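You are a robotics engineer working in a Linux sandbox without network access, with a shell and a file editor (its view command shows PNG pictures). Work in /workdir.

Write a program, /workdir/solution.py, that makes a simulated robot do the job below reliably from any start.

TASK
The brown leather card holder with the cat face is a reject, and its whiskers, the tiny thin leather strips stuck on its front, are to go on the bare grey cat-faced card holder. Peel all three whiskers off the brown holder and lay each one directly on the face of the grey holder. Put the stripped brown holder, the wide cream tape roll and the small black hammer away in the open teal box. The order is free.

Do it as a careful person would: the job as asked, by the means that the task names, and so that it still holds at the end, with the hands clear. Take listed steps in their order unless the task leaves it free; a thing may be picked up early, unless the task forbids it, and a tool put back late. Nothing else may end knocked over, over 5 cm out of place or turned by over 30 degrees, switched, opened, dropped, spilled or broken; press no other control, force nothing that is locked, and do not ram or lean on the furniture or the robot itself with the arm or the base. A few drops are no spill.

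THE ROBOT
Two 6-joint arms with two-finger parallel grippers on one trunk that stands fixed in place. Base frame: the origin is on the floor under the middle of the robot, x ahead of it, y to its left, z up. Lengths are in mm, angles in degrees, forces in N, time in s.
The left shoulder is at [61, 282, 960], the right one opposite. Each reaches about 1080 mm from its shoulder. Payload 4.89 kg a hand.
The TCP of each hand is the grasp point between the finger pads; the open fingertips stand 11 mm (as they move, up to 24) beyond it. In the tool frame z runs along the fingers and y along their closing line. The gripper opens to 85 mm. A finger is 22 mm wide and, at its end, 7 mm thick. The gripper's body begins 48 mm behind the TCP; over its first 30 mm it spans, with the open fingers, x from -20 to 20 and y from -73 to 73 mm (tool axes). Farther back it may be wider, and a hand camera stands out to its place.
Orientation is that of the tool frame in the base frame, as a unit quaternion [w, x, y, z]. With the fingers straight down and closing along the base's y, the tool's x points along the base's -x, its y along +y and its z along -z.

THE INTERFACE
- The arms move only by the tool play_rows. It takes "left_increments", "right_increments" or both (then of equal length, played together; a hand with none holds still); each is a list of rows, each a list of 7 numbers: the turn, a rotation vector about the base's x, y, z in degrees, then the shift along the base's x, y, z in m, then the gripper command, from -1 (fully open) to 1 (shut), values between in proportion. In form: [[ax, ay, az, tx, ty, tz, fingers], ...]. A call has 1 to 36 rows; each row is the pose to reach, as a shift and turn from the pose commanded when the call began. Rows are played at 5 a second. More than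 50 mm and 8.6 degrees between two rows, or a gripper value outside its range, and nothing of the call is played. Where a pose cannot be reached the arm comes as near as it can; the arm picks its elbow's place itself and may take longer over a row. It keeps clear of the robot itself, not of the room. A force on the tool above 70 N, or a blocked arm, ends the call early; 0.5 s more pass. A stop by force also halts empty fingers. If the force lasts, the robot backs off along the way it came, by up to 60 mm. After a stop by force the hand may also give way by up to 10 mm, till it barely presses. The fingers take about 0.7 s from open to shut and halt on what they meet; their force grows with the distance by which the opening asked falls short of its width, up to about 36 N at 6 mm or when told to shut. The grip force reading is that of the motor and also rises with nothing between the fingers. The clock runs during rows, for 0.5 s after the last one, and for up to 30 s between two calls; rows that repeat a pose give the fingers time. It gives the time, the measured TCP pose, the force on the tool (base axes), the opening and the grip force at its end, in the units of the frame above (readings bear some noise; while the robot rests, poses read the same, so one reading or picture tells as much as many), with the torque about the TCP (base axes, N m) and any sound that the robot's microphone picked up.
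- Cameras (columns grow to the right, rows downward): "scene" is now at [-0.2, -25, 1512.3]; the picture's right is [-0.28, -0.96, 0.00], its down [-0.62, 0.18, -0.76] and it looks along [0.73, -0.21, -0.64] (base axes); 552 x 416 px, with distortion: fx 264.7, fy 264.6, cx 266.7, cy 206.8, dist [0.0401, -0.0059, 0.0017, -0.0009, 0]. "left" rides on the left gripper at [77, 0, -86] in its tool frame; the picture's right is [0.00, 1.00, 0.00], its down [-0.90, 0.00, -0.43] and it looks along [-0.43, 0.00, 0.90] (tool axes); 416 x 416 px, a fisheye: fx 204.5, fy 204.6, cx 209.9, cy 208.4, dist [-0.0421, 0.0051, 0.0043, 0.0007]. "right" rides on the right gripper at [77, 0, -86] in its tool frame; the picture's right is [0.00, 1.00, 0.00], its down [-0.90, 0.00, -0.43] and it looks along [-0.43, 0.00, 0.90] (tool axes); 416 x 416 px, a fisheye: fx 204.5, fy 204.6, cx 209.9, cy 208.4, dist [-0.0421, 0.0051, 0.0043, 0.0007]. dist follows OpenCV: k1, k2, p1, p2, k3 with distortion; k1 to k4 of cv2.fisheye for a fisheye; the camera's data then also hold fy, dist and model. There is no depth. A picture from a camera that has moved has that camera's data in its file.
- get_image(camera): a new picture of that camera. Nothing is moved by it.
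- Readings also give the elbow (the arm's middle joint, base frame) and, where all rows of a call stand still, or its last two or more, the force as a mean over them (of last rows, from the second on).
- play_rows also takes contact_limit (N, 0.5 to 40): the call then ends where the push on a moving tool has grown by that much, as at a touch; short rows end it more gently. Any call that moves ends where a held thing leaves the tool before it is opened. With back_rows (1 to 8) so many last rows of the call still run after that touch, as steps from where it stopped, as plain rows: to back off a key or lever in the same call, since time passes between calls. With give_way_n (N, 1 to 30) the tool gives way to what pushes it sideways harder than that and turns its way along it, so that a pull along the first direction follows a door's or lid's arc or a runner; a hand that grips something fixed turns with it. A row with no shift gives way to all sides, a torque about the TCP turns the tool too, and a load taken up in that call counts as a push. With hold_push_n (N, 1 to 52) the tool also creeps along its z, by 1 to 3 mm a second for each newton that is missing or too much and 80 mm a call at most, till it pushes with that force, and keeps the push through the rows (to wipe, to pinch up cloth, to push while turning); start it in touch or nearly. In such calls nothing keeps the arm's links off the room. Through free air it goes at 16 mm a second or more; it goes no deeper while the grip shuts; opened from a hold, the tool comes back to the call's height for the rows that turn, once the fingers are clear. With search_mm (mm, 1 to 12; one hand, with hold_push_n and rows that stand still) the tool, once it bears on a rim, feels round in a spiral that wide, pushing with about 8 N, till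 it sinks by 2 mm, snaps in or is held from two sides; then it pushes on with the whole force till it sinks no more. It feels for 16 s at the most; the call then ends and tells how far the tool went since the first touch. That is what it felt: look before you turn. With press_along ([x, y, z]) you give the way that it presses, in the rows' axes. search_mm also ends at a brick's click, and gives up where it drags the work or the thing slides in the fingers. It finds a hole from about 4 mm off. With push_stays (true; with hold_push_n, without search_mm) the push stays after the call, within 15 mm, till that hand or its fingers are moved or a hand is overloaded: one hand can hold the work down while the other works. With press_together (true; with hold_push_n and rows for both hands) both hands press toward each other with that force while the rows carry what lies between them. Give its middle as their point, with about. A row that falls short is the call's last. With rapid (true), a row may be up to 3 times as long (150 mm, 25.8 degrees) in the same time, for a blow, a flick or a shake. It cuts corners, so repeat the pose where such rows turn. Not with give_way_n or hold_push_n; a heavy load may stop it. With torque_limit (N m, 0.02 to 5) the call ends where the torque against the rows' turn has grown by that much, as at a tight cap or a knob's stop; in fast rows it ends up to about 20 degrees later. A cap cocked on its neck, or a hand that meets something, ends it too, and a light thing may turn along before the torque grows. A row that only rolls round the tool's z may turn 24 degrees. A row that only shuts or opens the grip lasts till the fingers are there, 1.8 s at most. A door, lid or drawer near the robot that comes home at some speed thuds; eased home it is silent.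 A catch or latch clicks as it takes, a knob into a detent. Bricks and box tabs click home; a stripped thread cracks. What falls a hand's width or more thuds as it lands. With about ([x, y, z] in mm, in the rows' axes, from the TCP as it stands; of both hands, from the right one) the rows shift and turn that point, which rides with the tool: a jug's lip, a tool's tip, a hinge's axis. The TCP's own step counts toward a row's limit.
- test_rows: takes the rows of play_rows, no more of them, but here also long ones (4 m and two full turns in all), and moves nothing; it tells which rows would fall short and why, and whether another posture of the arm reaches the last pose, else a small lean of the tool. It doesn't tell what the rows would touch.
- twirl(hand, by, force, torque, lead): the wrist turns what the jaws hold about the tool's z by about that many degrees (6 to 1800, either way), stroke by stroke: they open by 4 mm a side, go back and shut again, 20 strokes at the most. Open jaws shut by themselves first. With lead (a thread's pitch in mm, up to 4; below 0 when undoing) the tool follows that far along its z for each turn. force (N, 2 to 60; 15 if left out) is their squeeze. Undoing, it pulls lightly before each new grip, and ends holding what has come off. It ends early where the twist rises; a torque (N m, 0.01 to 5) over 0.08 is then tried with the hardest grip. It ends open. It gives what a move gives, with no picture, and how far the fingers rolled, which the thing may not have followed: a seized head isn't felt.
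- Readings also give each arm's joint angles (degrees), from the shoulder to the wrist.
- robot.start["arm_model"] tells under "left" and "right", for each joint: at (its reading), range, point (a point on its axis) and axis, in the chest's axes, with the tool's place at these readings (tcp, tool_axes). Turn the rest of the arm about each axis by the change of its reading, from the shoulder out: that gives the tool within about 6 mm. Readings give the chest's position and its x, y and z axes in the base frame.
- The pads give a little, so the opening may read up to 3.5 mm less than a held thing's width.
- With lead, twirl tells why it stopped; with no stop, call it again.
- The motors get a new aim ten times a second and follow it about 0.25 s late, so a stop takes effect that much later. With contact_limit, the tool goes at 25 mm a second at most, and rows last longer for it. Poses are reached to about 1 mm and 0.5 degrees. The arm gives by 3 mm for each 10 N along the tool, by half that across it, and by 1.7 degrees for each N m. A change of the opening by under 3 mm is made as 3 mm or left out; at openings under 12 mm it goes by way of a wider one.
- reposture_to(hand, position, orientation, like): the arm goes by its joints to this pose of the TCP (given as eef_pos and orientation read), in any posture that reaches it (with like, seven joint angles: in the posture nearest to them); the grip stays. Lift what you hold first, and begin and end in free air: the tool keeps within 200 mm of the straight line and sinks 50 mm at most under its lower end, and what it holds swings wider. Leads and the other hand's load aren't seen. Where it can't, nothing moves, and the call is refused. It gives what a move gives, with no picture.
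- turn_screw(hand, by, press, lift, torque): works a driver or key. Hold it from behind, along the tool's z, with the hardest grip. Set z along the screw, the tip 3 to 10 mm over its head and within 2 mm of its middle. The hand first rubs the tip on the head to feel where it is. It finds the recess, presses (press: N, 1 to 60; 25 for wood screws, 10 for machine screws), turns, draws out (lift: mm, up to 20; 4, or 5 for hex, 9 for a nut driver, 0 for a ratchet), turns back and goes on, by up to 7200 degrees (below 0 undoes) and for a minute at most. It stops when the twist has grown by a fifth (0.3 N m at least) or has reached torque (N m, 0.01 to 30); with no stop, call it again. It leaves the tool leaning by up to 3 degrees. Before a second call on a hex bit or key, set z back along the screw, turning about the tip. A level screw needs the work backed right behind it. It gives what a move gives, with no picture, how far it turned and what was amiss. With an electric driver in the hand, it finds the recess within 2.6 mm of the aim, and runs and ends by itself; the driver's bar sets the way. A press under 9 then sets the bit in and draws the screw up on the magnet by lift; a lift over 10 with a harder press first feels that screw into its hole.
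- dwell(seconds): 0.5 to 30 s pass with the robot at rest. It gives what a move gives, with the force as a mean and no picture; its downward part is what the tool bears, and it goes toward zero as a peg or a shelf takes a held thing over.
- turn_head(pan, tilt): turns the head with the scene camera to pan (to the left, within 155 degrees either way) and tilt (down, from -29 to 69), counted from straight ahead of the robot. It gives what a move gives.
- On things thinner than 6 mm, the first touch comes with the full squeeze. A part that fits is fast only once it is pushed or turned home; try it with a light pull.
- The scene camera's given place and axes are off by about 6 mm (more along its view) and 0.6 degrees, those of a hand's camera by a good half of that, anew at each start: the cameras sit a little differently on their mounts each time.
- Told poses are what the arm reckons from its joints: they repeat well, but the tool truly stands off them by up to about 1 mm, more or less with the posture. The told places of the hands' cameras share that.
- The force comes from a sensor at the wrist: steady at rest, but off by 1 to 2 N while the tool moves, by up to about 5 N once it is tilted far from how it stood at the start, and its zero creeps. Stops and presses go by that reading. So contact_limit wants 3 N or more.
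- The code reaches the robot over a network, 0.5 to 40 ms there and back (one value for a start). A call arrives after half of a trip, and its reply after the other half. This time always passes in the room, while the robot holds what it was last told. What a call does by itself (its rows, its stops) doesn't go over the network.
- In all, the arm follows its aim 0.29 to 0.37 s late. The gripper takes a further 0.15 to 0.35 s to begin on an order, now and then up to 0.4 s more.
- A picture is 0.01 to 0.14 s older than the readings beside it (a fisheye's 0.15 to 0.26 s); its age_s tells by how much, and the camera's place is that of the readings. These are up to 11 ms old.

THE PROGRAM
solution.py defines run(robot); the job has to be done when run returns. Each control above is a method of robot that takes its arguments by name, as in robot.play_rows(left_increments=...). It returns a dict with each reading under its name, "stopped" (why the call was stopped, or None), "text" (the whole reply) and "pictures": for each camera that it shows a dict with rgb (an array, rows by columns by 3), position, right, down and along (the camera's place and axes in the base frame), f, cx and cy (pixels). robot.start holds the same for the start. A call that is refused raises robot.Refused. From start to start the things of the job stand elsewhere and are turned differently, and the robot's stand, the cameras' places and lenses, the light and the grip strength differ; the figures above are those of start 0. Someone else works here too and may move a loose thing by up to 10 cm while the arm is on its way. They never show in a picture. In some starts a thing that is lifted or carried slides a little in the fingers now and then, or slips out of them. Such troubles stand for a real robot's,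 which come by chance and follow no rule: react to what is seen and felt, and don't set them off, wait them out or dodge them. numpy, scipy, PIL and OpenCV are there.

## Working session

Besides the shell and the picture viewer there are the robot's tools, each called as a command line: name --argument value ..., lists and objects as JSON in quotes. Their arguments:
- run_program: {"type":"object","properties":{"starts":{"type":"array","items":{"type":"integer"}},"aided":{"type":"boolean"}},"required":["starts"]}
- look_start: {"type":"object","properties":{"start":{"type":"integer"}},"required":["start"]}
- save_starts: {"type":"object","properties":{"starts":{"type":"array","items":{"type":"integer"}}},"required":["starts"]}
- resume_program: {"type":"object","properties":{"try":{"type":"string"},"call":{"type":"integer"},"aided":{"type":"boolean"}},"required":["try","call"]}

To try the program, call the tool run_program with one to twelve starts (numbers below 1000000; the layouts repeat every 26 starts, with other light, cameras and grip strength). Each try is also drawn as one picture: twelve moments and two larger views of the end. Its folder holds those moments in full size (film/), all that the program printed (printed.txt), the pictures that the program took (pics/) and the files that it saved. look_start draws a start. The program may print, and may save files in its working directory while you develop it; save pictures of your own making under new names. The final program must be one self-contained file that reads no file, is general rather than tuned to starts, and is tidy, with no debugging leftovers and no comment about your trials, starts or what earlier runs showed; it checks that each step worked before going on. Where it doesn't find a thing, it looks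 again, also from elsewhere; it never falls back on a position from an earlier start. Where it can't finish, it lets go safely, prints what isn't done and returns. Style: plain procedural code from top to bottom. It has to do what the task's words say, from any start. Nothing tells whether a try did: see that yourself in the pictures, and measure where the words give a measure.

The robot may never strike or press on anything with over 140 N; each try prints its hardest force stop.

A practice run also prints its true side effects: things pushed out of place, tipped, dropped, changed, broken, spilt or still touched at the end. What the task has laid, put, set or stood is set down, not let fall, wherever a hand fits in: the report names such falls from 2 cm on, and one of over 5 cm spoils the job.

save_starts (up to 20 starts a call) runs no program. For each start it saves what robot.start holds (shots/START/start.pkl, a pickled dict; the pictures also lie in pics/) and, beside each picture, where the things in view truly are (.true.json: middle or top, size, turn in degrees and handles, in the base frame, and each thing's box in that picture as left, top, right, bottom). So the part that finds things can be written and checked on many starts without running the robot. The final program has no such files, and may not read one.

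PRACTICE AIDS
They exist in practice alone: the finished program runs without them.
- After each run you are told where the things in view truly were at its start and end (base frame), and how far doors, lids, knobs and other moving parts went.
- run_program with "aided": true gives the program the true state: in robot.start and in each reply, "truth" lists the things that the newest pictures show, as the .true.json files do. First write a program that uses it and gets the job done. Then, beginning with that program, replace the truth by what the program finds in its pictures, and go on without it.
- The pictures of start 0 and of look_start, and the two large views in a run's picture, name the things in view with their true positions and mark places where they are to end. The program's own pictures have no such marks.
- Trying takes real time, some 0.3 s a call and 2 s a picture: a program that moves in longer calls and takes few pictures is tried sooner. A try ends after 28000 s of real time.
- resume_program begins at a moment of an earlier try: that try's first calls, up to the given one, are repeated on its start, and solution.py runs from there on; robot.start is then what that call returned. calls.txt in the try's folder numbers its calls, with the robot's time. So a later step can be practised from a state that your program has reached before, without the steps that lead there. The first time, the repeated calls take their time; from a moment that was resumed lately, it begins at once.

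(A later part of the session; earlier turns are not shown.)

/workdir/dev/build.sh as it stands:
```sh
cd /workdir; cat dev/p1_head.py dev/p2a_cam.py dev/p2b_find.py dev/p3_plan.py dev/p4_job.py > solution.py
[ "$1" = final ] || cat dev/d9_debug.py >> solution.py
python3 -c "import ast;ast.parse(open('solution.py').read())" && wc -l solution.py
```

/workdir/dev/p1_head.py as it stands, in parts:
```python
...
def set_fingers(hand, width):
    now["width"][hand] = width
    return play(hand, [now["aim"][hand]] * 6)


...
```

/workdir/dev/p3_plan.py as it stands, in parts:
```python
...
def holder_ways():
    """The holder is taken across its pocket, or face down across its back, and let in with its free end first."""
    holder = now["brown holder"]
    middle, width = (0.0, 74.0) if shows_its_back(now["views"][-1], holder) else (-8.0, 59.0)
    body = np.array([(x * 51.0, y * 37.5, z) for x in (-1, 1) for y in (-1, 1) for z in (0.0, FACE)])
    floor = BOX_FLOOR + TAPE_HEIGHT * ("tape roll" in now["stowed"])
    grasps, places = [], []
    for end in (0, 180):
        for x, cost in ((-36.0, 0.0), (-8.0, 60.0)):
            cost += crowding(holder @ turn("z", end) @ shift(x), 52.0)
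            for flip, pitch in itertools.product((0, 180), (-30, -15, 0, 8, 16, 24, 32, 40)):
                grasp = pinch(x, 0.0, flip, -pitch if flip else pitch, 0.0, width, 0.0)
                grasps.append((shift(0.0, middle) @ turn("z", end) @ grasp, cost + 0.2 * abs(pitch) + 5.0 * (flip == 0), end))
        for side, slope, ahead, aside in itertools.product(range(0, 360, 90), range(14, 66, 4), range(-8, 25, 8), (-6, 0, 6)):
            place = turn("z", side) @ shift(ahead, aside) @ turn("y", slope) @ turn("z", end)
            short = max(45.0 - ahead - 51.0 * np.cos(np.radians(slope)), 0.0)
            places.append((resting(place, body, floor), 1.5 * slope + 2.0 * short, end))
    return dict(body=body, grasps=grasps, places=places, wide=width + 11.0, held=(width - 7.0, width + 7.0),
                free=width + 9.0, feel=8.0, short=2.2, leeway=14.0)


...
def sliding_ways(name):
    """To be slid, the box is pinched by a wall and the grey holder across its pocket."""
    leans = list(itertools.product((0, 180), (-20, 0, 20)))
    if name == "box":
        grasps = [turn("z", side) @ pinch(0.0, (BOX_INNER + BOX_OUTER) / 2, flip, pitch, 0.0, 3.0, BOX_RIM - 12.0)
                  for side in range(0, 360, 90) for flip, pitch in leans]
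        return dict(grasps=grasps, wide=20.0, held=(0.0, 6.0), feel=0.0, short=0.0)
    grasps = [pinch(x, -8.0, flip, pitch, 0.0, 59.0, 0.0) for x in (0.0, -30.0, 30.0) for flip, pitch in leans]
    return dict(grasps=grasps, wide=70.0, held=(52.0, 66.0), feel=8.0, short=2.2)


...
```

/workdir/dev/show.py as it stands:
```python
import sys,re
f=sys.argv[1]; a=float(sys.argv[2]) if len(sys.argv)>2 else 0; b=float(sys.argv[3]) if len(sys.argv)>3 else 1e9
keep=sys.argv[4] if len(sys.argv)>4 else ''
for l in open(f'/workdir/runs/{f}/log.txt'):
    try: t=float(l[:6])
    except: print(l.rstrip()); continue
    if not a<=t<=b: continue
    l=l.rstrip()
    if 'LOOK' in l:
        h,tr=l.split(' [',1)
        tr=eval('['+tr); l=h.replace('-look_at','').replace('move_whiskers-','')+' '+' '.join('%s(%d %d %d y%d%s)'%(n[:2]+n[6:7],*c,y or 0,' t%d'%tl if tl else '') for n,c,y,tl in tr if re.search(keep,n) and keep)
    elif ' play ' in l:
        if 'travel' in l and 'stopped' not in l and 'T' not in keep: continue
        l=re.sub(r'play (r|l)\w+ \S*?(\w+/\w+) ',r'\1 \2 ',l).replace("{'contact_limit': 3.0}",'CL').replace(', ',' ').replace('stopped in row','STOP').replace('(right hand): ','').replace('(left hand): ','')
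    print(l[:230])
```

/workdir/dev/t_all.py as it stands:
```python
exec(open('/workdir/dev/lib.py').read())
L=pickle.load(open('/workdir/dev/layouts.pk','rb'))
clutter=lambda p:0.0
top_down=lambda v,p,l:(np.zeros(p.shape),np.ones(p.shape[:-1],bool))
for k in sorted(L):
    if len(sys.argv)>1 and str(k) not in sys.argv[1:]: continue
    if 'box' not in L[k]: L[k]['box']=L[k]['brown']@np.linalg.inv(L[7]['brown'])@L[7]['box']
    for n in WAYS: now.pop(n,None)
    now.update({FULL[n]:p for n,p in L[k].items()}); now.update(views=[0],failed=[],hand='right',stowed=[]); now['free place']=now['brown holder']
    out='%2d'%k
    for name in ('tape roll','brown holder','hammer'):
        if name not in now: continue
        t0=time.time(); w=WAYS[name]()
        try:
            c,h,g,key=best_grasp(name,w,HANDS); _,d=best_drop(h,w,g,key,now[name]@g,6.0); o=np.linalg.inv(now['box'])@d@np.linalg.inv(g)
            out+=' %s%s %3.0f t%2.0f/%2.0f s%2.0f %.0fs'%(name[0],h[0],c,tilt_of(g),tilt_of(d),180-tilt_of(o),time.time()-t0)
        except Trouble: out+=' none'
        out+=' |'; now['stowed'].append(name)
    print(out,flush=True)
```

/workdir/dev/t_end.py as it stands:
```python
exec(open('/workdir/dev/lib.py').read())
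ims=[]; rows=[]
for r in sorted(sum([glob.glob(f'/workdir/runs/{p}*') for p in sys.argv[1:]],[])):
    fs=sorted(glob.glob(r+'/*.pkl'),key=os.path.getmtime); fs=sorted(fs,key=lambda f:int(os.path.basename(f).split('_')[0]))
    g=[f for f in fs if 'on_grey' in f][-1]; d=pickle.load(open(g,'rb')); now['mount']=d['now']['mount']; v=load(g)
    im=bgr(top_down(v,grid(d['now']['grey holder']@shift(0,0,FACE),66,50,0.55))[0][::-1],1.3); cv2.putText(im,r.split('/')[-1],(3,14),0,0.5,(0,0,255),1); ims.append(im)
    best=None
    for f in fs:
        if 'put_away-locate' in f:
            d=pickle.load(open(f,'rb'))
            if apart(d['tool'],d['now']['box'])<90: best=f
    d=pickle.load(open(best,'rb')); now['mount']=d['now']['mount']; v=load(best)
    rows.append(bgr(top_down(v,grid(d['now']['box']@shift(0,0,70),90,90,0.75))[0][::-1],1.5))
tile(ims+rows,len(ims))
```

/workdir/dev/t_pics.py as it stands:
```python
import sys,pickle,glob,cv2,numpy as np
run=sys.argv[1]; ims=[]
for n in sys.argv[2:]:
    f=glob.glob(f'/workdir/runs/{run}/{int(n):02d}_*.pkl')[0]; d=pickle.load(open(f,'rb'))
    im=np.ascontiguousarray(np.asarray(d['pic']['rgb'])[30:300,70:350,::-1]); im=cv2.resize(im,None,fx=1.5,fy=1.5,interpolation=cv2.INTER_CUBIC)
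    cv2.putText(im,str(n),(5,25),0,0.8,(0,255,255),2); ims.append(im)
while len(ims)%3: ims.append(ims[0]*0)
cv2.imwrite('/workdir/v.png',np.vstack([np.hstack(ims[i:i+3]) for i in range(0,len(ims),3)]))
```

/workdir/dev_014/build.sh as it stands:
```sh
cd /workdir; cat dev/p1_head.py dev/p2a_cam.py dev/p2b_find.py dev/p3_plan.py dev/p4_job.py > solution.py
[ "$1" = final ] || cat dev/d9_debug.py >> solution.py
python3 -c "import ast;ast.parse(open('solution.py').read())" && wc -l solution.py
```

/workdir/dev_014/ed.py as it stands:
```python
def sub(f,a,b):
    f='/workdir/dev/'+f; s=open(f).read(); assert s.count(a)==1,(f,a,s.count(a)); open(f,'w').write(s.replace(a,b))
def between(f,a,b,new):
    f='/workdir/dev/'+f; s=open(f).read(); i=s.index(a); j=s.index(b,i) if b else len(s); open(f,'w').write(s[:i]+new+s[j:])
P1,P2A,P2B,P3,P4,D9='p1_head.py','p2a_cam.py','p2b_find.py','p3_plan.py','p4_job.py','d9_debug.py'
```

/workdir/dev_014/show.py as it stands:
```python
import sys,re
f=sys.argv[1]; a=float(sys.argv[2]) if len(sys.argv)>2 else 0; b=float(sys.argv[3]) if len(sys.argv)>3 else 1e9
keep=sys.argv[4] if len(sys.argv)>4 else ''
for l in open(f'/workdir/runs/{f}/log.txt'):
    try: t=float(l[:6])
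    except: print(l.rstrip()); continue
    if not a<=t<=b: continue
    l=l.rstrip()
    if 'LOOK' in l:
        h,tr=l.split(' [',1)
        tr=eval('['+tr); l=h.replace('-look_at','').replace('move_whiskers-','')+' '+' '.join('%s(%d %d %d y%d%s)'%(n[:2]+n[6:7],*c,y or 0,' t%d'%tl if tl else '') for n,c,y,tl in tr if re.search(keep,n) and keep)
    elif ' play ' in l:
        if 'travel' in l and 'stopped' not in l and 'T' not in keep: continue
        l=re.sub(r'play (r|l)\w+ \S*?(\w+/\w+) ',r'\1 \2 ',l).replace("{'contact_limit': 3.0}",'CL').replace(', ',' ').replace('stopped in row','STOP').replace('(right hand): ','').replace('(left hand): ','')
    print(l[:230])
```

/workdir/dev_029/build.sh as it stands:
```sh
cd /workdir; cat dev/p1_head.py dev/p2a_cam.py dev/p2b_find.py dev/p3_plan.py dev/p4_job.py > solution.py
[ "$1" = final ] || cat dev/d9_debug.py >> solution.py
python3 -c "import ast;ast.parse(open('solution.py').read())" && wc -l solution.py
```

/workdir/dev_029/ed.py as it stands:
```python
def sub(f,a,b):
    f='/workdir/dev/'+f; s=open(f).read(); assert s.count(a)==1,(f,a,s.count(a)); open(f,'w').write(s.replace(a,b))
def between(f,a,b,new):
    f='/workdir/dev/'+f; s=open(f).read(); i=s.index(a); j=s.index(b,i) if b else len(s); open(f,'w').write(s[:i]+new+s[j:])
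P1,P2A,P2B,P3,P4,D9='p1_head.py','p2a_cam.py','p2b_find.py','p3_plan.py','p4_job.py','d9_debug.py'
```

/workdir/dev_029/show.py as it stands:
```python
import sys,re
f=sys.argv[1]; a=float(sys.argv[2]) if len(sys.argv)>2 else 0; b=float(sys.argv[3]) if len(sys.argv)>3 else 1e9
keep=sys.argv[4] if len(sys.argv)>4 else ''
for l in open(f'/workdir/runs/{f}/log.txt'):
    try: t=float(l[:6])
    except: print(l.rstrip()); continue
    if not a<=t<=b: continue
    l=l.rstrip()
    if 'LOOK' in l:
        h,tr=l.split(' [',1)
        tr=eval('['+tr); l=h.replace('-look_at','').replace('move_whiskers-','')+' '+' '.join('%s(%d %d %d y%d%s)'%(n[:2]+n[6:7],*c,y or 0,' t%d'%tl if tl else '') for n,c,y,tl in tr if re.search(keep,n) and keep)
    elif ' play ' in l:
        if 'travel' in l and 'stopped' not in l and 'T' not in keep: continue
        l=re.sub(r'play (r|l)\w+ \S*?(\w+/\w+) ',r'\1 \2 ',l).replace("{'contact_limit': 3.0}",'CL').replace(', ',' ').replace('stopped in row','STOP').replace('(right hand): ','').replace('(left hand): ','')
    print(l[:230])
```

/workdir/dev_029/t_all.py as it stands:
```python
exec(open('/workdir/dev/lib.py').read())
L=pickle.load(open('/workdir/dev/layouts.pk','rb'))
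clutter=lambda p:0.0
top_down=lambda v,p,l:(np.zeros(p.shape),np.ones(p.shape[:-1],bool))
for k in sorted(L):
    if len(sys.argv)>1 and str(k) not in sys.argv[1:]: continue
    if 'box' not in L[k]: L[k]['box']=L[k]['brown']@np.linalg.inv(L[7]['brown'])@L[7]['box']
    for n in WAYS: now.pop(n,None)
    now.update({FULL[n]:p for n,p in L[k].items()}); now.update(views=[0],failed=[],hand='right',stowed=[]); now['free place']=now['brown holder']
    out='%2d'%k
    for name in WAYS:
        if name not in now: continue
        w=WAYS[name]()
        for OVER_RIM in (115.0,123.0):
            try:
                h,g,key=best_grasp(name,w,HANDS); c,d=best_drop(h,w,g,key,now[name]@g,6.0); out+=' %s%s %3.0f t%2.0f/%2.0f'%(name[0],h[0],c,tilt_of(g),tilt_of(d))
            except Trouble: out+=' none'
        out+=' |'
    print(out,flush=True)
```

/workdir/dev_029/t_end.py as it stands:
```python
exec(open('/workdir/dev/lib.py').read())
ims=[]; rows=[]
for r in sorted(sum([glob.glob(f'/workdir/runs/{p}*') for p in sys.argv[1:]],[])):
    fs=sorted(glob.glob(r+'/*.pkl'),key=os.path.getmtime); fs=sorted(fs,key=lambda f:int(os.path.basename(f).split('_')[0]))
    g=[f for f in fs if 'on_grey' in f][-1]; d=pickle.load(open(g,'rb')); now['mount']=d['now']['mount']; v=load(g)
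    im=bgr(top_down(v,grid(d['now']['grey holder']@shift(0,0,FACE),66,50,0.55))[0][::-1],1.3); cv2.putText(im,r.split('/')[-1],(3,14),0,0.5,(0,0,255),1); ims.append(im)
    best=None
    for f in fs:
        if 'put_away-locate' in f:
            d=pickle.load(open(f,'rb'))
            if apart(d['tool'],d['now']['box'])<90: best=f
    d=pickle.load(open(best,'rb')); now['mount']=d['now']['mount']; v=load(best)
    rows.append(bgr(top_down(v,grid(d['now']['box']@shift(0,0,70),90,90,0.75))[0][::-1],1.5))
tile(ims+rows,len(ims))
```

```bash
cd /workdir; python3 dev/show.py 039_start31 0 700 'brown c' | grep "slide\|put_away-take \|TROUB\|topple\|close_on" | cut -c1-150 | head -50; ls runs/039_start31/*take.pkl | cut -d/ -f3 | cut -c1-2 | tr '\n' ' '
```

```text
 323.2 LOOK 05_is_in_box-topple brc(802 2 789 y-125 t66)
 325.7 LOOK 06_is_in_box-topple brc(802 2 789 y-125 t66)
 332.0 r slide/touch 11 CL [731.8 -57.4 787.4] goal [732.2 -57.6 786.9] tilt 45 F [-2.4 2.5 0.4] T [-0.3 -0.23 -0.25] w 0.0
 335.8 r slide/touch 16 {'contact_limit': 8.0} [787.4 -2.7 787.3] goal [787.8 -2.4 786.9] tilt 45 F [-3.3 2.0 0.4] T [-0.25 -0.35 -0.21] w 0.0
 339.7 r slide/touch 16 {'contact_limit': 8.0} [843.8 53.4 786.8] goal [843.8 53.2 786.9] tilt 45 F [-3.5 1.9 0.7] T [-0.25 -0.34 -0.22] w 0.0
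 343.5 r slide/touch 16 {'contact_limit': 8.0} [898.7 108.1 786.9] goal [898.9 108.0 786.9] tilt 45 F [-2.5 2.5 0.1] T [-0.3 -0.29 -0.26] w 0.0
 344.9 r topple/slide 4  [898.6 108.0 816.9] goal [898.9 108.0 816.9] tilt 45 F [-2.5 1.9 0.0] T [-0.21 -0.3 -0.22] w 0.0
 393.7 LOOK 16_put_away-take brc(899 131 753 y-107)
 396.5 l close_on/touch 10 {'contact_limit': 6.0} [902.7 168.8 781.8] goal [902.3 169.0 781.3] tilt 0 F [-1.0 0.2 -0.1] T [-0.03 -0.14 0.0] w 70.4
 399.2 l close_on/touch 11 CL [902.8 168.5 766.9] goal [902.3 169.0 761.3] tilt 0 F [-1.8 0.3 1.6] T [-0.04 -0.26 0.0] w 70.4 STOP 11 the force on the
 400.1 l take/close_on 1  [902.5 168.3 769.3] goal [902.8 168.5 769.0] tilt 0 F [-1.3 0.5 -0.6] T [-0.07 -0.19 0.01] w 70.4
 403.8 l close_on/set_fingers 6  [905.1 169.1 779.8] goal [902.8 168.5 769.0] tilt 0 F [6.9 -1.1 17.1] T [-0.08 0.51 0.2] w 21.1
 403.8 TROUBLE the brown holder is not between the fingers
 425.9 LOOK 19_put_away-take brc(884 136 753 y-106)
 428.6 l close_on/touch 10 {'contact_limit': 6.0} [868.0 108.0 784.6] goal [868.6 107.9 784.3] tilt 30 F [-1.3 -0.2 1.1] T [0.14 -0.15 0.09] w 70.1
 430.0 l close_on/touch 11 CL [868.3 108.1 781.6] goal [868.6 107.9 764.3] tilt 30 F [-1.6 -0.7 0.1] T [0.14 -0.18 0.1] w 70.1 STOP 4 the force on the
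 430.0 TROUBLE the fingers came down on something beside the brown holder
 447.9 LOOK 22_put_away-take brc(884 136 753 y-106)
 450.6 l close_on/touch 10 {'contact_limit': 6.0} [878.7 147.0 781.6] goal [878.9 147.4 781.3] tilt 0 F [-1.3 0.2 -0.1] T [-0.02 -0.19 0.01] w 70.1
 453.2 l close_on/touch 11 CL [879.1 147.0 767.1] goal [878.9 147.4 761.3] tilt 0 F [-1.2 0.3 0.8] T [-0.05 -0.18 0.01] w 70.4 STOP 10 the force on th
 454.0 l take/close_on 1  [878.9 146.8 769.4] goal [879.1 147.0 769.2] tilt 0 F [-0.5 -0.2 -0.1] T [0.02 -0.08 -0.01] w 70.1
 455.9 l close_on/set_fingers 6  [880.7 146.7 780.0] goal [879.1 147.0 769.2] tilt 0 F [-1.0 0.5 4.5] T [-0.07 -0.23 -0.01] w 0.0 STOP 1 the held thin
 455.9 TROUBLE the brown holder is not between the fingers
 472.0 LOOK 25_put_away-take brc(857 143 753 y-106)
 474.7 l close_on/touch 10 {'contact_limit': 6.0} [859.9 182.6 781.8] goal [860.4 182.5 784.1] tilt 24 F [-0.5 -0.1 1.9] T [0.17 -0.09 0.02] w 70.4
 475.9 l close_on/touch 11 CL [860.1 182.8 779.8] goal [860.4 182.5 764.1] tilt 24 F [-0.2 0.0 2.5] T [0.07 -0.04 0.05] w 70.4 STOP 4 the force on the
 475.9 TROUBLE the fingers came down on something beside the brown holder
 493.3 LOOK 28_put_away-take brc(857 143 753 y-106)
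 496.2 l close_on/touch 10 {'contact_limit': 6.0} [840.6 112.1 787.8] goal [840.5 111.8 781.3] tilt 0 F [-0.7 0.0 2.1] T [0.04 -0.09 0.0] w 70.4 STOP 
 496.2 TROUBLE the fingers came down on something beside the brown holder
 509.2 LOOK 31_put_away-take brc(857 142 753 y-106)
 511.9 l close_on/touch 10 {'contact_limit': 6.0} [848.8 138.4 780.5] goal [848.8 138.6 781.3] tilt 0 F [-0.9 0.6 -0.1] T [-0.08 -0.14 0.01] w 70.4
 514.3 l close_on/touch 11 CL [848.9 138.3 769.0] goal [848.8 138.6 761.3] tilt 0 F [-1.4 0.2 0.8] T [0.0 -0.16 0.01] w 70.4 STOP 9 the force on the t
 514.3 TROUBLE the fingers came down on something beside the brown holder
 532.5 LOOK 34_put_away-take brc(857 142 753 y-106)
 535.1 l close_on/touch 10 {'contact_limit': 6.0} [851.5 149.7 784.0] goal [851.3 150.0 784.3] tilt 30 F [-0.9 -0.4 -0.8] T [0.07 -0.14 -0.03] w 70.4
 537.5 l close_on/touch 11 CL [851.3 149.6 772.4] goal [851.3 150.0 764.3] tilt 30 F [0.0 0.2 -0.2] T [0.07 0.0 0.02] w 70.4 STOP 9 the force on the t
 537.5 TROUBLE the fingers came down on something beside the brown holder
 552.7 l slide/touch 11 CL [857.7 143.4 778.5] goal [858.1 143.1 774.2] tilt 0 F [-0.7 0.0 1.6] T [0.02 -0.1 0.0] w 0.0 STOP 11 the force on the tool 
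 555.9 l slide_clear/slide 13 {'hold_push_n': 6.0 'press_along': [0.0 0.0 -1.0]} [889.0 174.2 777.8] goal [889.5 175.2 778.5] tilt 0 F [-3.8 -2.1 7.0]
 557.3 l slide_clear/slide 4  [889.7 175.0 805.7] goal [889.0 174.2 807.8] tilt 0 F [-1.1 -0.2 -0.3] T [0.05 -0.17 -0.02] w 0.0
 557.3 TROUBLE the fingers had no room around the brown holder
 568.6 LOOK 39_put_away-take brc(880 160 753 y-102)
 571.3 l close_on/touch 10 {'contact_limit': 6.0} [881.2 201.1 781.9] goal [880.6 200.1 784.1] tilt 24 F [-0.7 -0.5 1.3] T [0.15 -0.07 0.04] w 70.1
 572.7 l close_on/touch 11 CL [881.6 201.4 779.6] goal [880.6 200.1 764.1] tilt 24 F [-1.1 -0.5 2.7] T [0.11 -0.05 0.07] w 70.1 STOP 4 the force on th
 572.7 TROUBLE the fingers came down on something beside the brown holder
 589.5 LOOK 42_put_away-take brc(880 160 753 y-102)
 592.2 l close_on/touch 10 {'contact_limit': 6.0} [865.6 128.0 781.1] goal [865.6 127.8 781.3] tilt 0 F [-1.5 0.2 0.4] T [-0.02 -0.21 0.02] w 70.1
 594.9 l close_on/touch 11 CL [865.9 127.7 767.1] goal [865.6 127.8 761.3] tilt 0 F [-1.0 0.1 1.1] T [-0.01 -0.19 0.02] w 70.1 STOP 11 the force on th
 595.7 l take/close_on 1  [865.5 127.5 769.3] goal [865.9 127.7 769.2] tilt 0 F [-1.7 0.3 0.1] T [-0.04 -0.25 0.01] w 70.1
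16 19 22 25 28 31 34 39 42 45 48 
```

```bash
cd /workdir; python3 dev/t_pics.py 039_start31 15 16 21 27 41 48; python3 dev/show.py 039_start31 595 700 'brown c' | grep "TROUB\|close_on" | cut -c1-150
```

```text
 595.7 l take/close_on 1  [865.5 127.5 769.3] goal [865.9 127.7 769.2] tilt 0 F [-1.7 0.3 0.1] T [-0.04 -0.25 0.01] w 70.1
 597.9 l close_on/set_fingers 6  [867.2 127.9 779.0] goal [865.9 127.7 769.2] tilt 0 F [-1.4 -0.3 3.5] T [0.06 -0.21 0.0] w 0.0 STOP 1 the held thing 
 597.9 TROUBLE the brown holder is not between the fingers
 623.4 l close_on/touch 10 {'contact_limit': 6.0} [857.9 206.4 782.8] goal [857.6 206.9 784.1] tilt 24 F [-1.0 -0.3 1.4] T [0.12 -0.09 0.05] w 70.4
 624.5 l close_on/touch 11 CL [858.3 206.6 781.8] goal [857.6 206.9 764.1] tilt 24 F [-1.1 -0.3 2.3] T [0.09 -0.07 0.06] w 70.4 STOP 3 the force on th
 624.5 TROUBLE the fingers came down on something beside the brown holder
 643.8 l close_on/touch 10 {'contact_limit': 6.0} [837.8 134.0 784.0] goal [838.7 134.2 784.1] tilt 24 F [-0.7 -0.1 -0.9] T [0.03 -0.12 -0.02] w 70.4
 646.3 l close_on/touch 11 CL [838.2 134.3 770.7] goal [838.7 134.2 764.1] tilt 24 F [-0.6 -0.4 0.3] T [0.04 -0.1 -0.04] w 70.4 STOP 10 the force on t
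 647.1 l take/close_on 1  [838.2 134.3 771.9] goal [838.2 134.3 772.5] tilt 24 F [-0.8 -0.1 -0.7] T [0.02 -0.15 -0.04] w 70.4
 649.3 l close_on/set_fingers 6  [838.3 133.8 773.5] goal [838.2 134.3 772.5] tilt 24 F [-0.7 0.0 1.6] T [0.06 -0.11 -0.05] w 58.9
 653.5 TROUBLE stopped in row 18 (left hand): the held thing left the tool; the commanded pose is now the measured one
```

View /workdir/v.png

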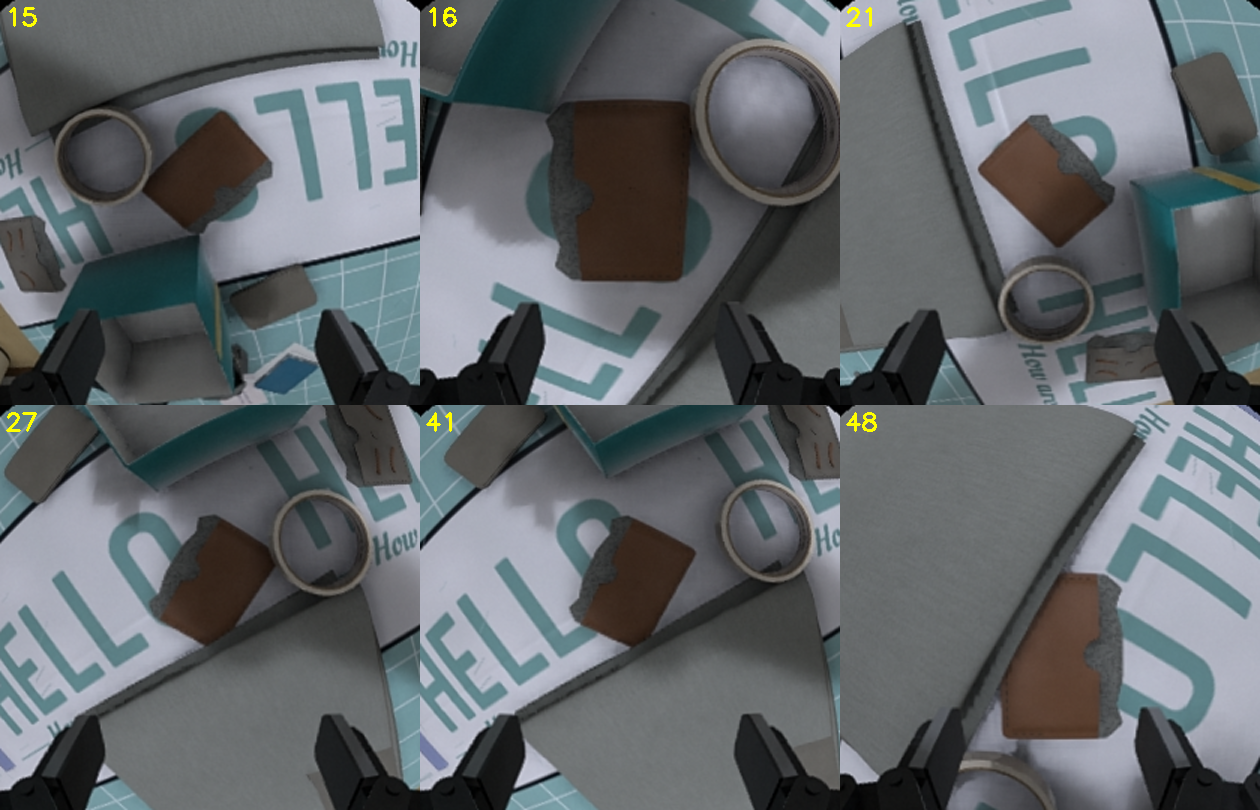

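```bash
cd /workdir; python3 - <<'E'
import glob,re,collections
C=collections.defaultdict(list)
for f in sorted(glob.glob('runs/0[123]*/log.txt')):
    L=open(f).read().splitlines()
    for i,l in enumerate(L):
        m=re.search(r'play (\w)\w+ \S*(?:take|close_on)/set_fingers.*?\[([\d\. ,-]+)\] goal \[([\d\. ,-]+)\] tilt (\d+) F \[([^\]]*)\].* w ([\d.]+)',l)
        if not m: continue
        p=re.search(r' w ([\d.]+)',L[i-1]); t=[x for x in L[i-3:i] if 'touch' in x]
        if not p or not 65<float(p[1])<75 or not t: continue
        z=float(re.search(r', ([\d.]+)\] goal',t[-1])[1]); g=float(re.search(r', ([\d.]+)\] tilt',t[-1])[1])
        ok=52<float(m[6])<66
        C[int(m[4]),m[1]].append(('' if ok else 'X'+f[5:8]+'s'+f[14:16]+':')+'%.1f/%.0f'%(z-g-8,float(m[5].split(',')[2])))
for k in sorted(C): print(k,len(C[k]),' '.join([x for x in C[k] if x[0]=='X']+[x for x in C[k] if x[0]!='X'][-9:]))
E
```

```text
(0, 'l') 4 X039s31:-2.4/17 X039s31:-2.2/4 X039s31:-2.2/4 -1.8/3
(8, 'r') 1 -2.3/3
(16, 'r') 1 -2.1/3
(20, 'l') 2 -1.5/3 -1.6/4
(24, 'l') 2 -1.6/4 -1.4/2
(24, 'r') 25 -1.8/2 -1.8/2 -2.0/4 -2.2/3 -1.7/3 -1.8/2 -1.4/2 -2.1/6 -1.5/3
(32, 'l') 2 -1.1/1 -2.1/4
(32, 'r') 35 -1.8/4 -1.8/2 -1.8/2 -2.1/3 -1.9/5 -2.5/6 -2.1/4 -1.2/3 -1.2/3
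(40, 'l') 15 X028s16:4.3/1 -1.3/3 -1.7/2 -1.4/2 -1.5/5 -1.5/3 -1.6/2 -1.7/2 -1.4/3 -1.5/4
(40, 'r') 16 -1.1/3 -1.6/-1 -1.7/2 -1.5/3 -1.1/3 -1.5/3 -1.8/3 -1.9/3 -1.8/2
```

```bash
cd /workdir; python3 - <<'E'
exec(open('dev/ed.py').read())
sub(P3,'''itertools.product((0, 180), (-30, -15, 0, 8, 16, 24, 32, 40)):''','''itertools.product((0, 180), (-32, -16, 16, 24, 32, 40)):''')
sub(P3,'''    """The holder is taken across its pocket, or face down across its back, and let in with its free end first."""''','''    """The holder is taken across its pocket, or face down across its back, and let in with its free end first.

    The fingers lean, as their corners catch its thin edges better than their flat ends do.
    """''')
sub(P3,'''    leans = list(itertools.product((0, 180), (-20, 0, 20)))''','''    leans = list(itertools.product((0, 180), (-20, 20)))''')
E
sh dev/build.sh; python3 dev/t_all.py 5 11 20 23 | cut -c1-100
```

```text
1604 solution.py
 5 tr  37 t15/23 s18 1s | br  59 t32/10 s22 1s | hr 128 t 0/45 s45 0s |
11 tr  37 t15/23 s18 1s | br  59 t32/10 s22 1s | hr 153 t12/46 s45 1s |
20 tr  83 t30/35 s18 1s | br  88 t16/34 s50 1s | hr 166 t20/40 s60 0s |
23 tr  37 t15/23 s18 1s | br  59 t32/10 s22 1s | hr 133 t10/55 s45 1s |
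```

```bash
cd /workdir; sed -i "s/if 'put_away-locate' in f:/if 'is_in_box-locate' in f:/; s/<90: best=f/<140: best=f/" dev/t_end.py; sed -i "s/g=\[f for f in fs if 'on_grey' in f\]\[-1\]/g=[f for f in fs if 'on_grey-locate-follow' in f][-1]/" dev/t_end.py; python3 dev/t_end.py 035; sh dev/build.sh
```

```text
1604 solution.py
```

View /workdir/v.png

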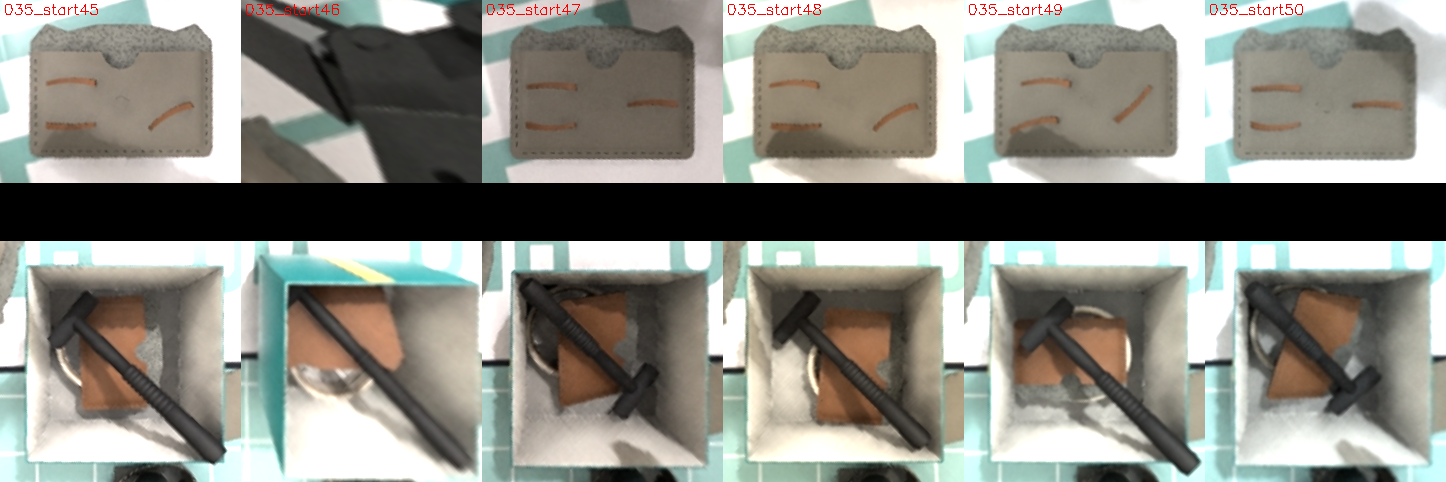

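run_program --starts '[51,52,53,54,55,56]'

```text
start 51: the program ran to its end; ended at 404 s after 181 calls; force stops 0; side effects: none; picture: runs/040_start51/film.png
truly, at the start (base frame, mm): cat card holder middle [685.0, -49.0, 753.0], turned -59.0 degrees; brown cat holder middle [574.0, 79.0, 753.0], turned -45.0 degrees; double-sided tape roll middle [738.0, 108.0, 762.0], turned -45.0 degrees; small hammer middle [844.0, -237.0, 758.0], turned -138.0 degrees; leather offcut middle [463.0, 203.0, 752.0], turned -45.0 degrees; leather offcut middle [447.0, 201.0, 752.0], turned -45.0 degrees; leather offcut middle [451.0, 185.0, 752.0], turned -45.0 degrees; leather offcut middle [428.0, 188.0, 750.0], turned -45.0 degrees; leather offcut middle [422.0, 244.0, 751.0], turned -45.0 degrees; leather offcut middle [410.0, 209.0, 751.0], turned -45.0 degrees; thread wisp middle [389.0, 216.0, 750.0], turned -45.0 degrees; tape liner scrap middle [390.0, 225.0, 752.0], turned -45.0 degrees; leather offcut middle [388.0, 236.0, 751.0], turned -45.0 degrees; folded leather liner sheet middle [649.0, 343.0, 759.0], its own corners [[411.0, 368.0, 758.0], [413.0, 365.0, 757.0], [628.0, 581.0, 757.0], [626.0, 583.0, 759.0]], 52% lying open; folded faux leather middle [662.0, 338.0, 758.0], its own corners [[529.0, 258.0, 761.0], [411.0, 364.0, 754.0], [628.0, 581.0, 755.0], [626.0, 583.0, 761.0]], 59% lying open; faux leather sheet middle [659.0, 342.0, 753.0], its own corners [[427.0, 373.0, 753.0], [687.0, 101.0, 753.0], [893.0, 316.0, 753.0], [631.0, 578.0, 753.0]], 100% lying open
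truly, at the end (base frame, mm): crooked brown whisker middle [657.0, -36.0, 756.0], turned -45.0 degrees; cat card holder middle [686.0, -50.0, 753.0], turned -59.0 degrees; brown whisker middle [679.0, -28.0, 756.0], turned -58.0 degrees; brown whisker middle [694.0, -76.0, 756.0], turned 166.0 degrees; brown cat holder middle [839.0, -4.0, 785.0], turned -53.0 degrees; gift box top [838.0, -11.0, 754.0], turned -45.0 degrees; double-sided tape roll middle [811.0, -11.0, 763.0], turned -75.0 degrees; small hammer middle [828.0, -11.0, 801.0], turned -180.0 degrees; folded leather liner sheet middle [649.0, 343.0, 758.0], its own corners [[411.0, 368.0, 758.0], [413.0, 365.0, 757.0], [628.0, 581.0, 757.0], [626.0, 583.0, 759.0]], 52% lying open; folded faux leather middle [662.0, 338.0, 758.0], its own corners [[529.0, 258.0, 761.0], [411.0, 364.0, 754.0], [628.0, 581.0, 755.0], [626.0, 583.0, 761.0]], 59% lying open; faux leather sheet middle [659.0, 342.0, 753.0], its own corners [[427.0, 373.0, 753.0], [687.0, 101.0, 753.0], [893.0, 316.0, 753.0], [631.0, 578.0, 753.0]], 100% lying open; faux leather sheet middle [660.0, 341.0, 751.0], its own corners [[427.0, 374.0, 751.0], [686.0, 97.0, 751.0], [895.0, 314.0, 751.0], [631.0, 578.0, 751.0]], 100% lying open
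truly, parts that move: table drawer slides from 0 (shut) to 280 (open) mm: 0 at the start, 0 to 0 on the way, 0 at the end
Trying again: a whisker is nowhere to be seen
end 404 s

start 52: the program ran to its end; ended at 301 s after 144 calls; force stops 0; side effects: none; picture: runs/040_start52/film.png
truly, at the start (base frame, mm): cat card holder middle [720.0, -13.0, 753.0], turned -59.0 degrees; brown cat holder middle [609.0, 114.0, 753.0], turned -45.0 degrees; double-sided tape roll middle [773.0, 143.0, 762.0], turned -45.0 degrees; small hammer middle [910.0, -201.0, 758.0], turned -134.0 degrees; folded leather liner sheet middle [684.0, 378.0, 759.0], its own corners [[446.0, 404.0, 758.0], [448.0, 400.0, 757.0], [664.0, 616.0, 757.0], [661.0, 619.0, 759.0]], 52% lying open; folded faux leather middle [697.0, 373.0, 758.0], its own corners [[565.0, 293.0, 761.0], [447.0, 399.0, 754.0], [664.0, 616.0, 755.0], [661.0, 619.0, 761.0]], 59% lying open; faux leather sheet middle [695.0, 377.0, 753.0], its own corners [[462.0, 408.0, 753.0], [722.0, 136.0, 753.0], [928.0, 352.0, 753.0], [667.0, 613.0, 753.0]], 100% lying open; faux leather sheet middle [695.0, 376.0, 751.0], its own corners [[463.0, 409.0, 751.0], [722.0, 132.0, 751.0], [930.0, 350.0, 751.0], [667.0, 613.0, 751.0]], 100% lying open; leather offcut middle [498.0, 238.0, 752.0], turned -45.0 degrees; leather offcut middle [457.0, 280.0, 751.0], turned -45.0 degrees; leather offcut middle [483.0, 236.0, 752.0], turned -45.0 degrees; leather offcut middle [487.0, 220.0, 752.0], turned -45.0 degrees; leather offcut middle [445.0, 244.0, 751.0], turned -45.0 degrees; leather offcut middle [463.0, 223.0, 750.0], turned -45.0 degrees; leather offcut middle [424.0, 271.0, 751.0], turned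 -45.0 degrees; tape liner scrap middle [425.0, 261.0, 752.0], turned -45.0 degrees
truly, at the end (base frame, mm): crooked brown whisker middle [723.0, -42.0, 756.0], turned -29.0 degrees; cat card holder middle [720.0, -13.0, 753.0], turned -59.0 degrees; brown whisker middle [707.0, 10.0, 756.0], turned -59.0 degrees; brown whisker middle [689.0, -1.0, 756.0], turned 121.0 degrees; brown cat holder middle [876.0, 19.0, 776.0], turned -135.0 degrees; gift box top [873.0, 25.0, 754.0], turned -45.0 degrees; double-sided tape roll middle [858.0, 23.0, 763.0], turned -73.0 degrees; small hammer middle [895.0, 25.0, 819.0], turned -1.0 degrees; folded leather liner sheet middle [684.0, 378.0, 758.0], its own corners [[446.0, 404.0, 758.0], [448.0, 400.0, 757.0], [664.0, 616.0, 757.0], [661.0, 619.0, 759.0]], 52% lying open; folded faux leather middle [697.0, 373.0, 758.0], its own corners [[565.0, 293.0, 761.0], [447.0, 399.0, 754.0], [664.0, 616.0, 755.0], [661.0, 619.0, 761.0]], 59% lying open; faux leather sheet middle [695.0, 377.0, 753.0], its own corners [[462.0, 408.0, 753.0], [722.0, 136.0, 753.0], [928.0, 352.0, 753.0], [667.0, 613.0, 753.0]], 100% lying open
truly, parts that move: table drawer slides from 0 (shut) to 280 (open) mm: 0 at the start, 0 to 0 on the way, 0 at the end
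end 301 s

start 53: the program ran to its end; ended at 275 s after 129 calls; force stops 0; side effects: none; picture: runs/040_start53/film.png
truly, at the start (base frame, mm): cat card holder middle [650.0, -155.0, 753.0], turned -59.0 degrees; brown cat holder middle [538.0, -27.0, 753.0], turned -45.0 degrees; double-sided tape roll middle [703.0, 2.0, 762.0], turned -45.0 degrees; small hammer middle [850.0, -359.0, 758.0], turned -78.0 degrees; folded leather liner sheet middle [613.0, 237.0, 759.0], its own corners [[375.0, 263.0, 758.0], [377.0, 259.0, 757.0], [593.0, 475.0, 757.0], [590.0, 478.0, 759.0]], 52% lying open; folded faux leather middle [626.0, 232.0, 758.0], its own corners [[494.0, 152.0, 761.0], [376.0, 258.0, 754.0], [593.0, 475.0, 755.0], [590.0, 478.0, 761.0]], 59% lying open; faux leather sheet middle [624.0, 236.0, 753.0], its own corners [[391.0, 267.0, 753.0], [651.0, -5.0, 753.0], [857.0, 210.0, 753.0], [596.0, 472.0, 753.0]], 100% lying open; faux leather sheet middle [625.0, 235.0, 751.0], its own corners [[392.0, 268.0, 751.0], [651.0, -9.0, 751.0], [859.0, 209.0, 751.0], [596.0, 472.0, 751.0]], 100% lying open; leather offcut middle [431.0, 108.0, 751.0], turned -45.0 degrees; leather offcut middle [428.0, 97.0, 752.0], turned -45.0 degrees; leather offcut middle [412.0, 95.0, 752.0], turned -45.0 degrees; leather offcut middle [386.0, 139.0, 751.0], turned -45.0 degrees; leather offcut middle [416.0, 79.0, 752.0], turned -45.0 degrees; leather offcut middle [392.0, 82.0, 750.0], turned -45.0 degrees; leather offcut middle [375.0, 103.0, 751.0], turned -45.0 degrees; leather offcut middle [353.0, 130.0, 751.0], turned -45.0 degrees
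truly, at the end (base frame, mm): cat card holder middle [650.0, -156.0, 753.0], turned -59.0 degrees; brown cat holder middle [801.0, -129.0, 776.0], turned -46.0 degrees; double-sided tape roll middle [788.0, -127.0, 763.0], turned -73.0 degrees; small hammer middle [805.0, -123.0, 804.0], turned -93.0 degrees
truly, parts that move: table drawer slides from 0 (shut) to 280 (open) mm: 0 at the start, 0 to 0 on the way, 0 at the end
end 275 s

start 54: the program ran to its end; ended at 263 s after 126 calls; force stops 0; side effects: none; picture: runs/040_start54/film.png
truly, at the start (base frame, mm): cat card holder middle [685.0, -119.0, 753.0], turned -59.0 degrees; brown cat holder middle [574.0, 8.0, 753.0], turned -45.0 degrees; double-sided tape roll middle [738.0, 37.0, 762.0], turned -45.0 degrees; small hammer middle [823.0, -289.0, 758.0], turned -149.0 degrees; leather offcut middle [463.0, 132.0, 752.0], turned -45.0 degrees; leather offcut middle [466.0, 143.0, 751.0], turned -45.0 degrees; leather offcut middle [451.0, 114.0, 752.0], turned -45.0 degrees; leather offcut middle [447.0, 130.0, 752.0], turned -45.0 degrees; leather offcut middle [428.0, 117.0, 750.0], turned -45.0 degrees; leather offcut middle [422.0, 174.0, 751.0], turned -45.0 degrees; leather offcut middle [410.0, 138.0, 751.0], turned -45.0 degrees; leather sliver middle [414.0, 81.0, 750.0], turned -45.0 degrees; tape liner scrap middle [403.0, 143.0, 752.0], turned -44.0 degrees; tape liner scrap middle [396.0, 139.0, 752.0], turned -45.0 degrees; thread wisp middle [389.0, 145.0, 750.0], turned -45.0 degrees; tape liner scrap middle [390.0, 155.0, 752.0], turned -45.0 degrees
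truly, at the end (base frame, mm): cat card holder middle [685.0, -119.0, 753.0], turned -59.0 degrees; brown cat holder middle [842.0, -72.0, 785.0], turned -62.0 degrees; double-sided tape roll middle [812.0, -82.0, 763.0], turned -75.0 degrees; small hammer middle [834.0, -81.0, 804.0], turned 179.0 degrees
truly, parts that move: table drawer slides from 0 (shut) to 280 (open) mm: 0 at the start, 0 to 0 on the way, 0 at the end
end 263 s

start 55: the program ran to its end; ended at 276 s after 127 calls; force stops 0; side effects: none; picture: runs/040_start55/film.png
truly, at the start (base frame, mm): crooked brown whisker middle [343.0, -327.0, 756.0], turned -42.0 degrees; cat card holder middle [350.0, -469.0, 753.0], turned -104.0 degrees; brown whisker middle [344.0, -275.0, 756.0], turned 112.0 degrees; brown cat holder middle [361.0, -300.0, 753.0], turned -90.0 degrees; gift box top [485.0, -550.0, 754.0], turned -90.0 degrees; double-sided tape roll middle [498.0, -396.0, 762.0], turned -90.0 degrees; small hammer middle [286.0, -677.0, 758.0], turned 78.0 degrees; gift box middle [485.0, -550.0, 798.0], turned -90.0 degrees; folded leather liner sheet middle [601.0, -167.0, 759.0], its own corners [[451.0, 20.0, 758.0], [450.0, 16.0, 757.0], [755.0, 16.0, 757.0], [755.0, 20.0, 759.0]], 52% lying open; folded faux leather middle [607.0, -179.0, 758.0], its own corners [[456.0, -142.0, 761.0], [448.0, 16.0, 754.0], [755.0, 16.0, 755.0], [755.0, 20.0, 761.0]], 59% lying open; faux leather sheet middle [608.0, -175.0, 753.0], its own corners [[466.0, 12.0, 753.0], [457.0, -364.0, 753.0], [755.0, -358.0, 753.0], [755.0, 12.0, 753.0]], 100% lying open; faux leather sheet middle [607.0, -176.0, 751.0], its own corners [[466.0, 12.0, 751.0], [454.0, -367.0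, 751.0], [755.0, -361.0, 751.0], [755.0, 12.0, 751.0]], 100% lying open; thread spool middle [521.0, -682.0, 774.0], turned -122.0 degrees; six-prong pricking iron middle [496.0, -712.0, 768.0], turned -4.0 degrees; leather offcut middle [371.0, -75.0, 751.0], turned -90.0 degrees; leather thread caddy middle [518.0, -695.0, 781.0], turned -90.0 degrees
truly, at the end (base frame, mm): crooked brown whisker middle [338.0, -439.0, 756.0], turned -120.0 degrees; cat card holder middle [350.0, -469.0, 753.0], turned -104.0 degrees; brown whisker middle [335.0, -492.0, 756.0], turned 107.0 degrees; brown cat holder middle [484.0, -552.0, 786.0], turned -177.0 degrees; gift box top [485.0, -550.0, 754.0], turned -90.0 degrees; double-sided tape roll middle [466.0, -531.0, 763.0], turned -132.0 degrees; small hammer middle [478.0, -543.0, 801.0], turned 134.0 degrees; gift box middle [485.0, -550.0, 798.0], turned -90.0 degrees; leather patch middle [613.0, -597.0, 756.0], turned -75.0 degrees; leather patch middle [613.0, -595.0, 754.0], turned -74.0 degrees; leather patch middle [613.0, -595.0, 752.0], turned -73.0 degrees; thread spool middle [521.0, -682.0, 774.0], turned -122.0 degrees; leather thread caddy middle [518.0, -695.0, 781.0], turned -90.0 degrees; six-prong pricking iron middle [496.0, -712.0, 768.0], turned -4.0 degrees
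truly, parts that move: table drawer slides from 0 (shut) to 280 (open) mm: 0 at the start, 0 to 0 on the way, 0 at the end
end 276 s

start 56: the program ran to its end; ended at 289 s after 136 calls; force stops 0; side effects: none; picture: runs/040_start56/film.png
truly, at the start (base frame, mm): cat card holder middle [720.0, -84.0, 753.0], turned -59.0 degrees; brown cat holder middle [609.0, 44.0, 753.0], turned -45.0 degrees; double-sided tape roll middle [773.0, 72.0, 762.0], turned -45.0 degrees; small hammer middle [944.0, -325.0, 758.0], turned -111.0 degrees; leather offcut middle [498.0, 168.0, 752.0], turned -45.0 degrees; leather offcut middle [482.0, 166.0, 752.0], turned -45.0 degrees; leather offcut middle [487.0, 150.0, 752.0], turned -45.0 degrees; leather offcut middle [463.0, 153.0, 750.0], turned -45.0 degrees; leather offcut middle [445.0, 174.0, 751.0], turned -45.0 degrees; leather offcut middle [457.0, 209.0, 751.0], turned -45.0 degrees; thread wisp middle [424.0, 181.0, 750.0], turned -45.0 degrees; tape liner scrap middle [425.0, 190.0, 752.0], turned -45.0 degrees; leather offcut middle [424.0, 201.0, 751.0], turned -45.0 degrees; folded leather liner sheet middle [684.0, 308.0, 759.0], its own corners [[446.0, 333.0, 758.0], [448.0, 330.0, 757.0], [664.0, 546.0, 757.0], [661.0, 548.0, 759.0]], 52% lying open; folded faux leather middle [697.0, 303.0, 758.0], its own corners [[565.0, 222.0, 761.0], [447.0, 328.0, 754.0], [664.0, 546.0, 755.0], [661.0, 548.0, 761.0]], 59% lying open; faux leather sheet middle [695.0, 307.0, 753.0], its own corners [[462.0, 338.0, 753.0], [722.0, 66.0, 753.0], [928.0, 281.0, 753.0], [667.0, 543.0, 753.0]], 100% lying open
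truly, at the end (base frame, mm): cat card holder middle [721.0, -85.0, 753.0], turned -59.0 degrees; brown cat holder middle [878.0, -40.0, 776.0], turned -46.0 degrees; double-sided tape roll middle [858.0, -46.0, 763.0], turned 75.0 degrees; small hammer middle [893.0, -47.0, 819.0], turned 1.0 degrees
truly, parts that move: table drawer slides from 0 (shut) to 280 (open) mm: 0 at the start, 0 to 0 on the way, 0 at the end; rivet press ram slides from 0 (shut) to 26 (open) mm: -0 at the start, -0 to -0 on the way, -0 at the end
Trying again: the hammer was moved
end 289 s
```

```bash
cd /workdir; python3 dev/show.py 040_start51 60 260 '' | grep "strips\|TROUB\|on_brown $\|lay_whisker $" | cut -c1-150 | head -24; python3 dev/show.py 040_start56 200 270 '' | grep "hammer" | cut -c1-120; python3 dev/t_end.py 040
```

```text
 114.7   strips []
 121.4 LOOK 20_whiskers_on_brown 
 126.5 LOOK 21_whiskers_on_brown 
 131.1 LOOK 22_whiskers_on_brown 
 131.1   strips ['(27.4 -18.1 4.5 y50)', '(-25.5 -18.3 4.5 y-158)', '(-23.7 1.8 4.5 y157)']
 153.4 LOOK 25_lay_whisker 
 164.0   strips ['(-24.2 -17.1 4.5 y-167)', '(51.5 -67.8 4.5 y180)']
 179.6 LOOK 29_lay_whisker 
 189.8   strips ['(26.6 -8.6 4.5 y-135)', '(-24.5 -17.3 4.5 y-168)']
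 207.1 LOOK 33_lay_whisker 
 217.7   strips ['(25.8 -8.4 4.5 y-138)', '(-20.0 6.9 4.5 y-179)']
 226.8 LOOK 36_whiskers_on_brown 
 231.9 LOOK 37_whiskers_on_brown 
 237.1 LOOK 38_whiskers_on_brown 
 237.1   strips []
 246.8   strips ['(681.8 -30.3 0.0 y122)', '(658.9 -39.1 0.0 y135)']
 251.5   strips []
 255.9   strips ['(694.1 -78.2 0.0 y166)', '(679.3 -27.2 0.0 y123)', '(656.9 -36.7 0.0 y135)']
 225.8   spot hammer (947.1 -317.0 750.0 y-110) 0.95
 225.8   spot hammer (941.9 -325.4 750.0 y-111) 0.95
 225.8   spot hammer (648.3 -153.6 750.0 y-45) 0.58
 225.8   spot hammer (664.7 -173.1 750.0 y135) 0.67
 225.8   spot hammer (818.0 176.7 750.0 y-134) 0.59
 225.8   spot hammer (943.4 -325.0 750.0 y-111) 0.88
 225.8   spot hammer (1122.3 189.8 750.0 y-135) 0.77
 232.3   spot hammer (943.5 -325.2 750.0 y-110) 0.97
 242.7   spot hammer (930.5 -274.3 750.0 y-110) 0.84
 242.7   still hammer (943.5 -325.2 750.0 y-110) (930.5 -274.3 750.0 y-110) 0.08 False
 242.7 TROUBLE the hammer was moved
 250.1   spot hammer (928.8 -271.6 750.0 y-111) 0.97
 254.6   still hammer (928.8 -271.6 750.0 y-111) (929.2 -271.3 750.0 y-110) 0.92 True
```

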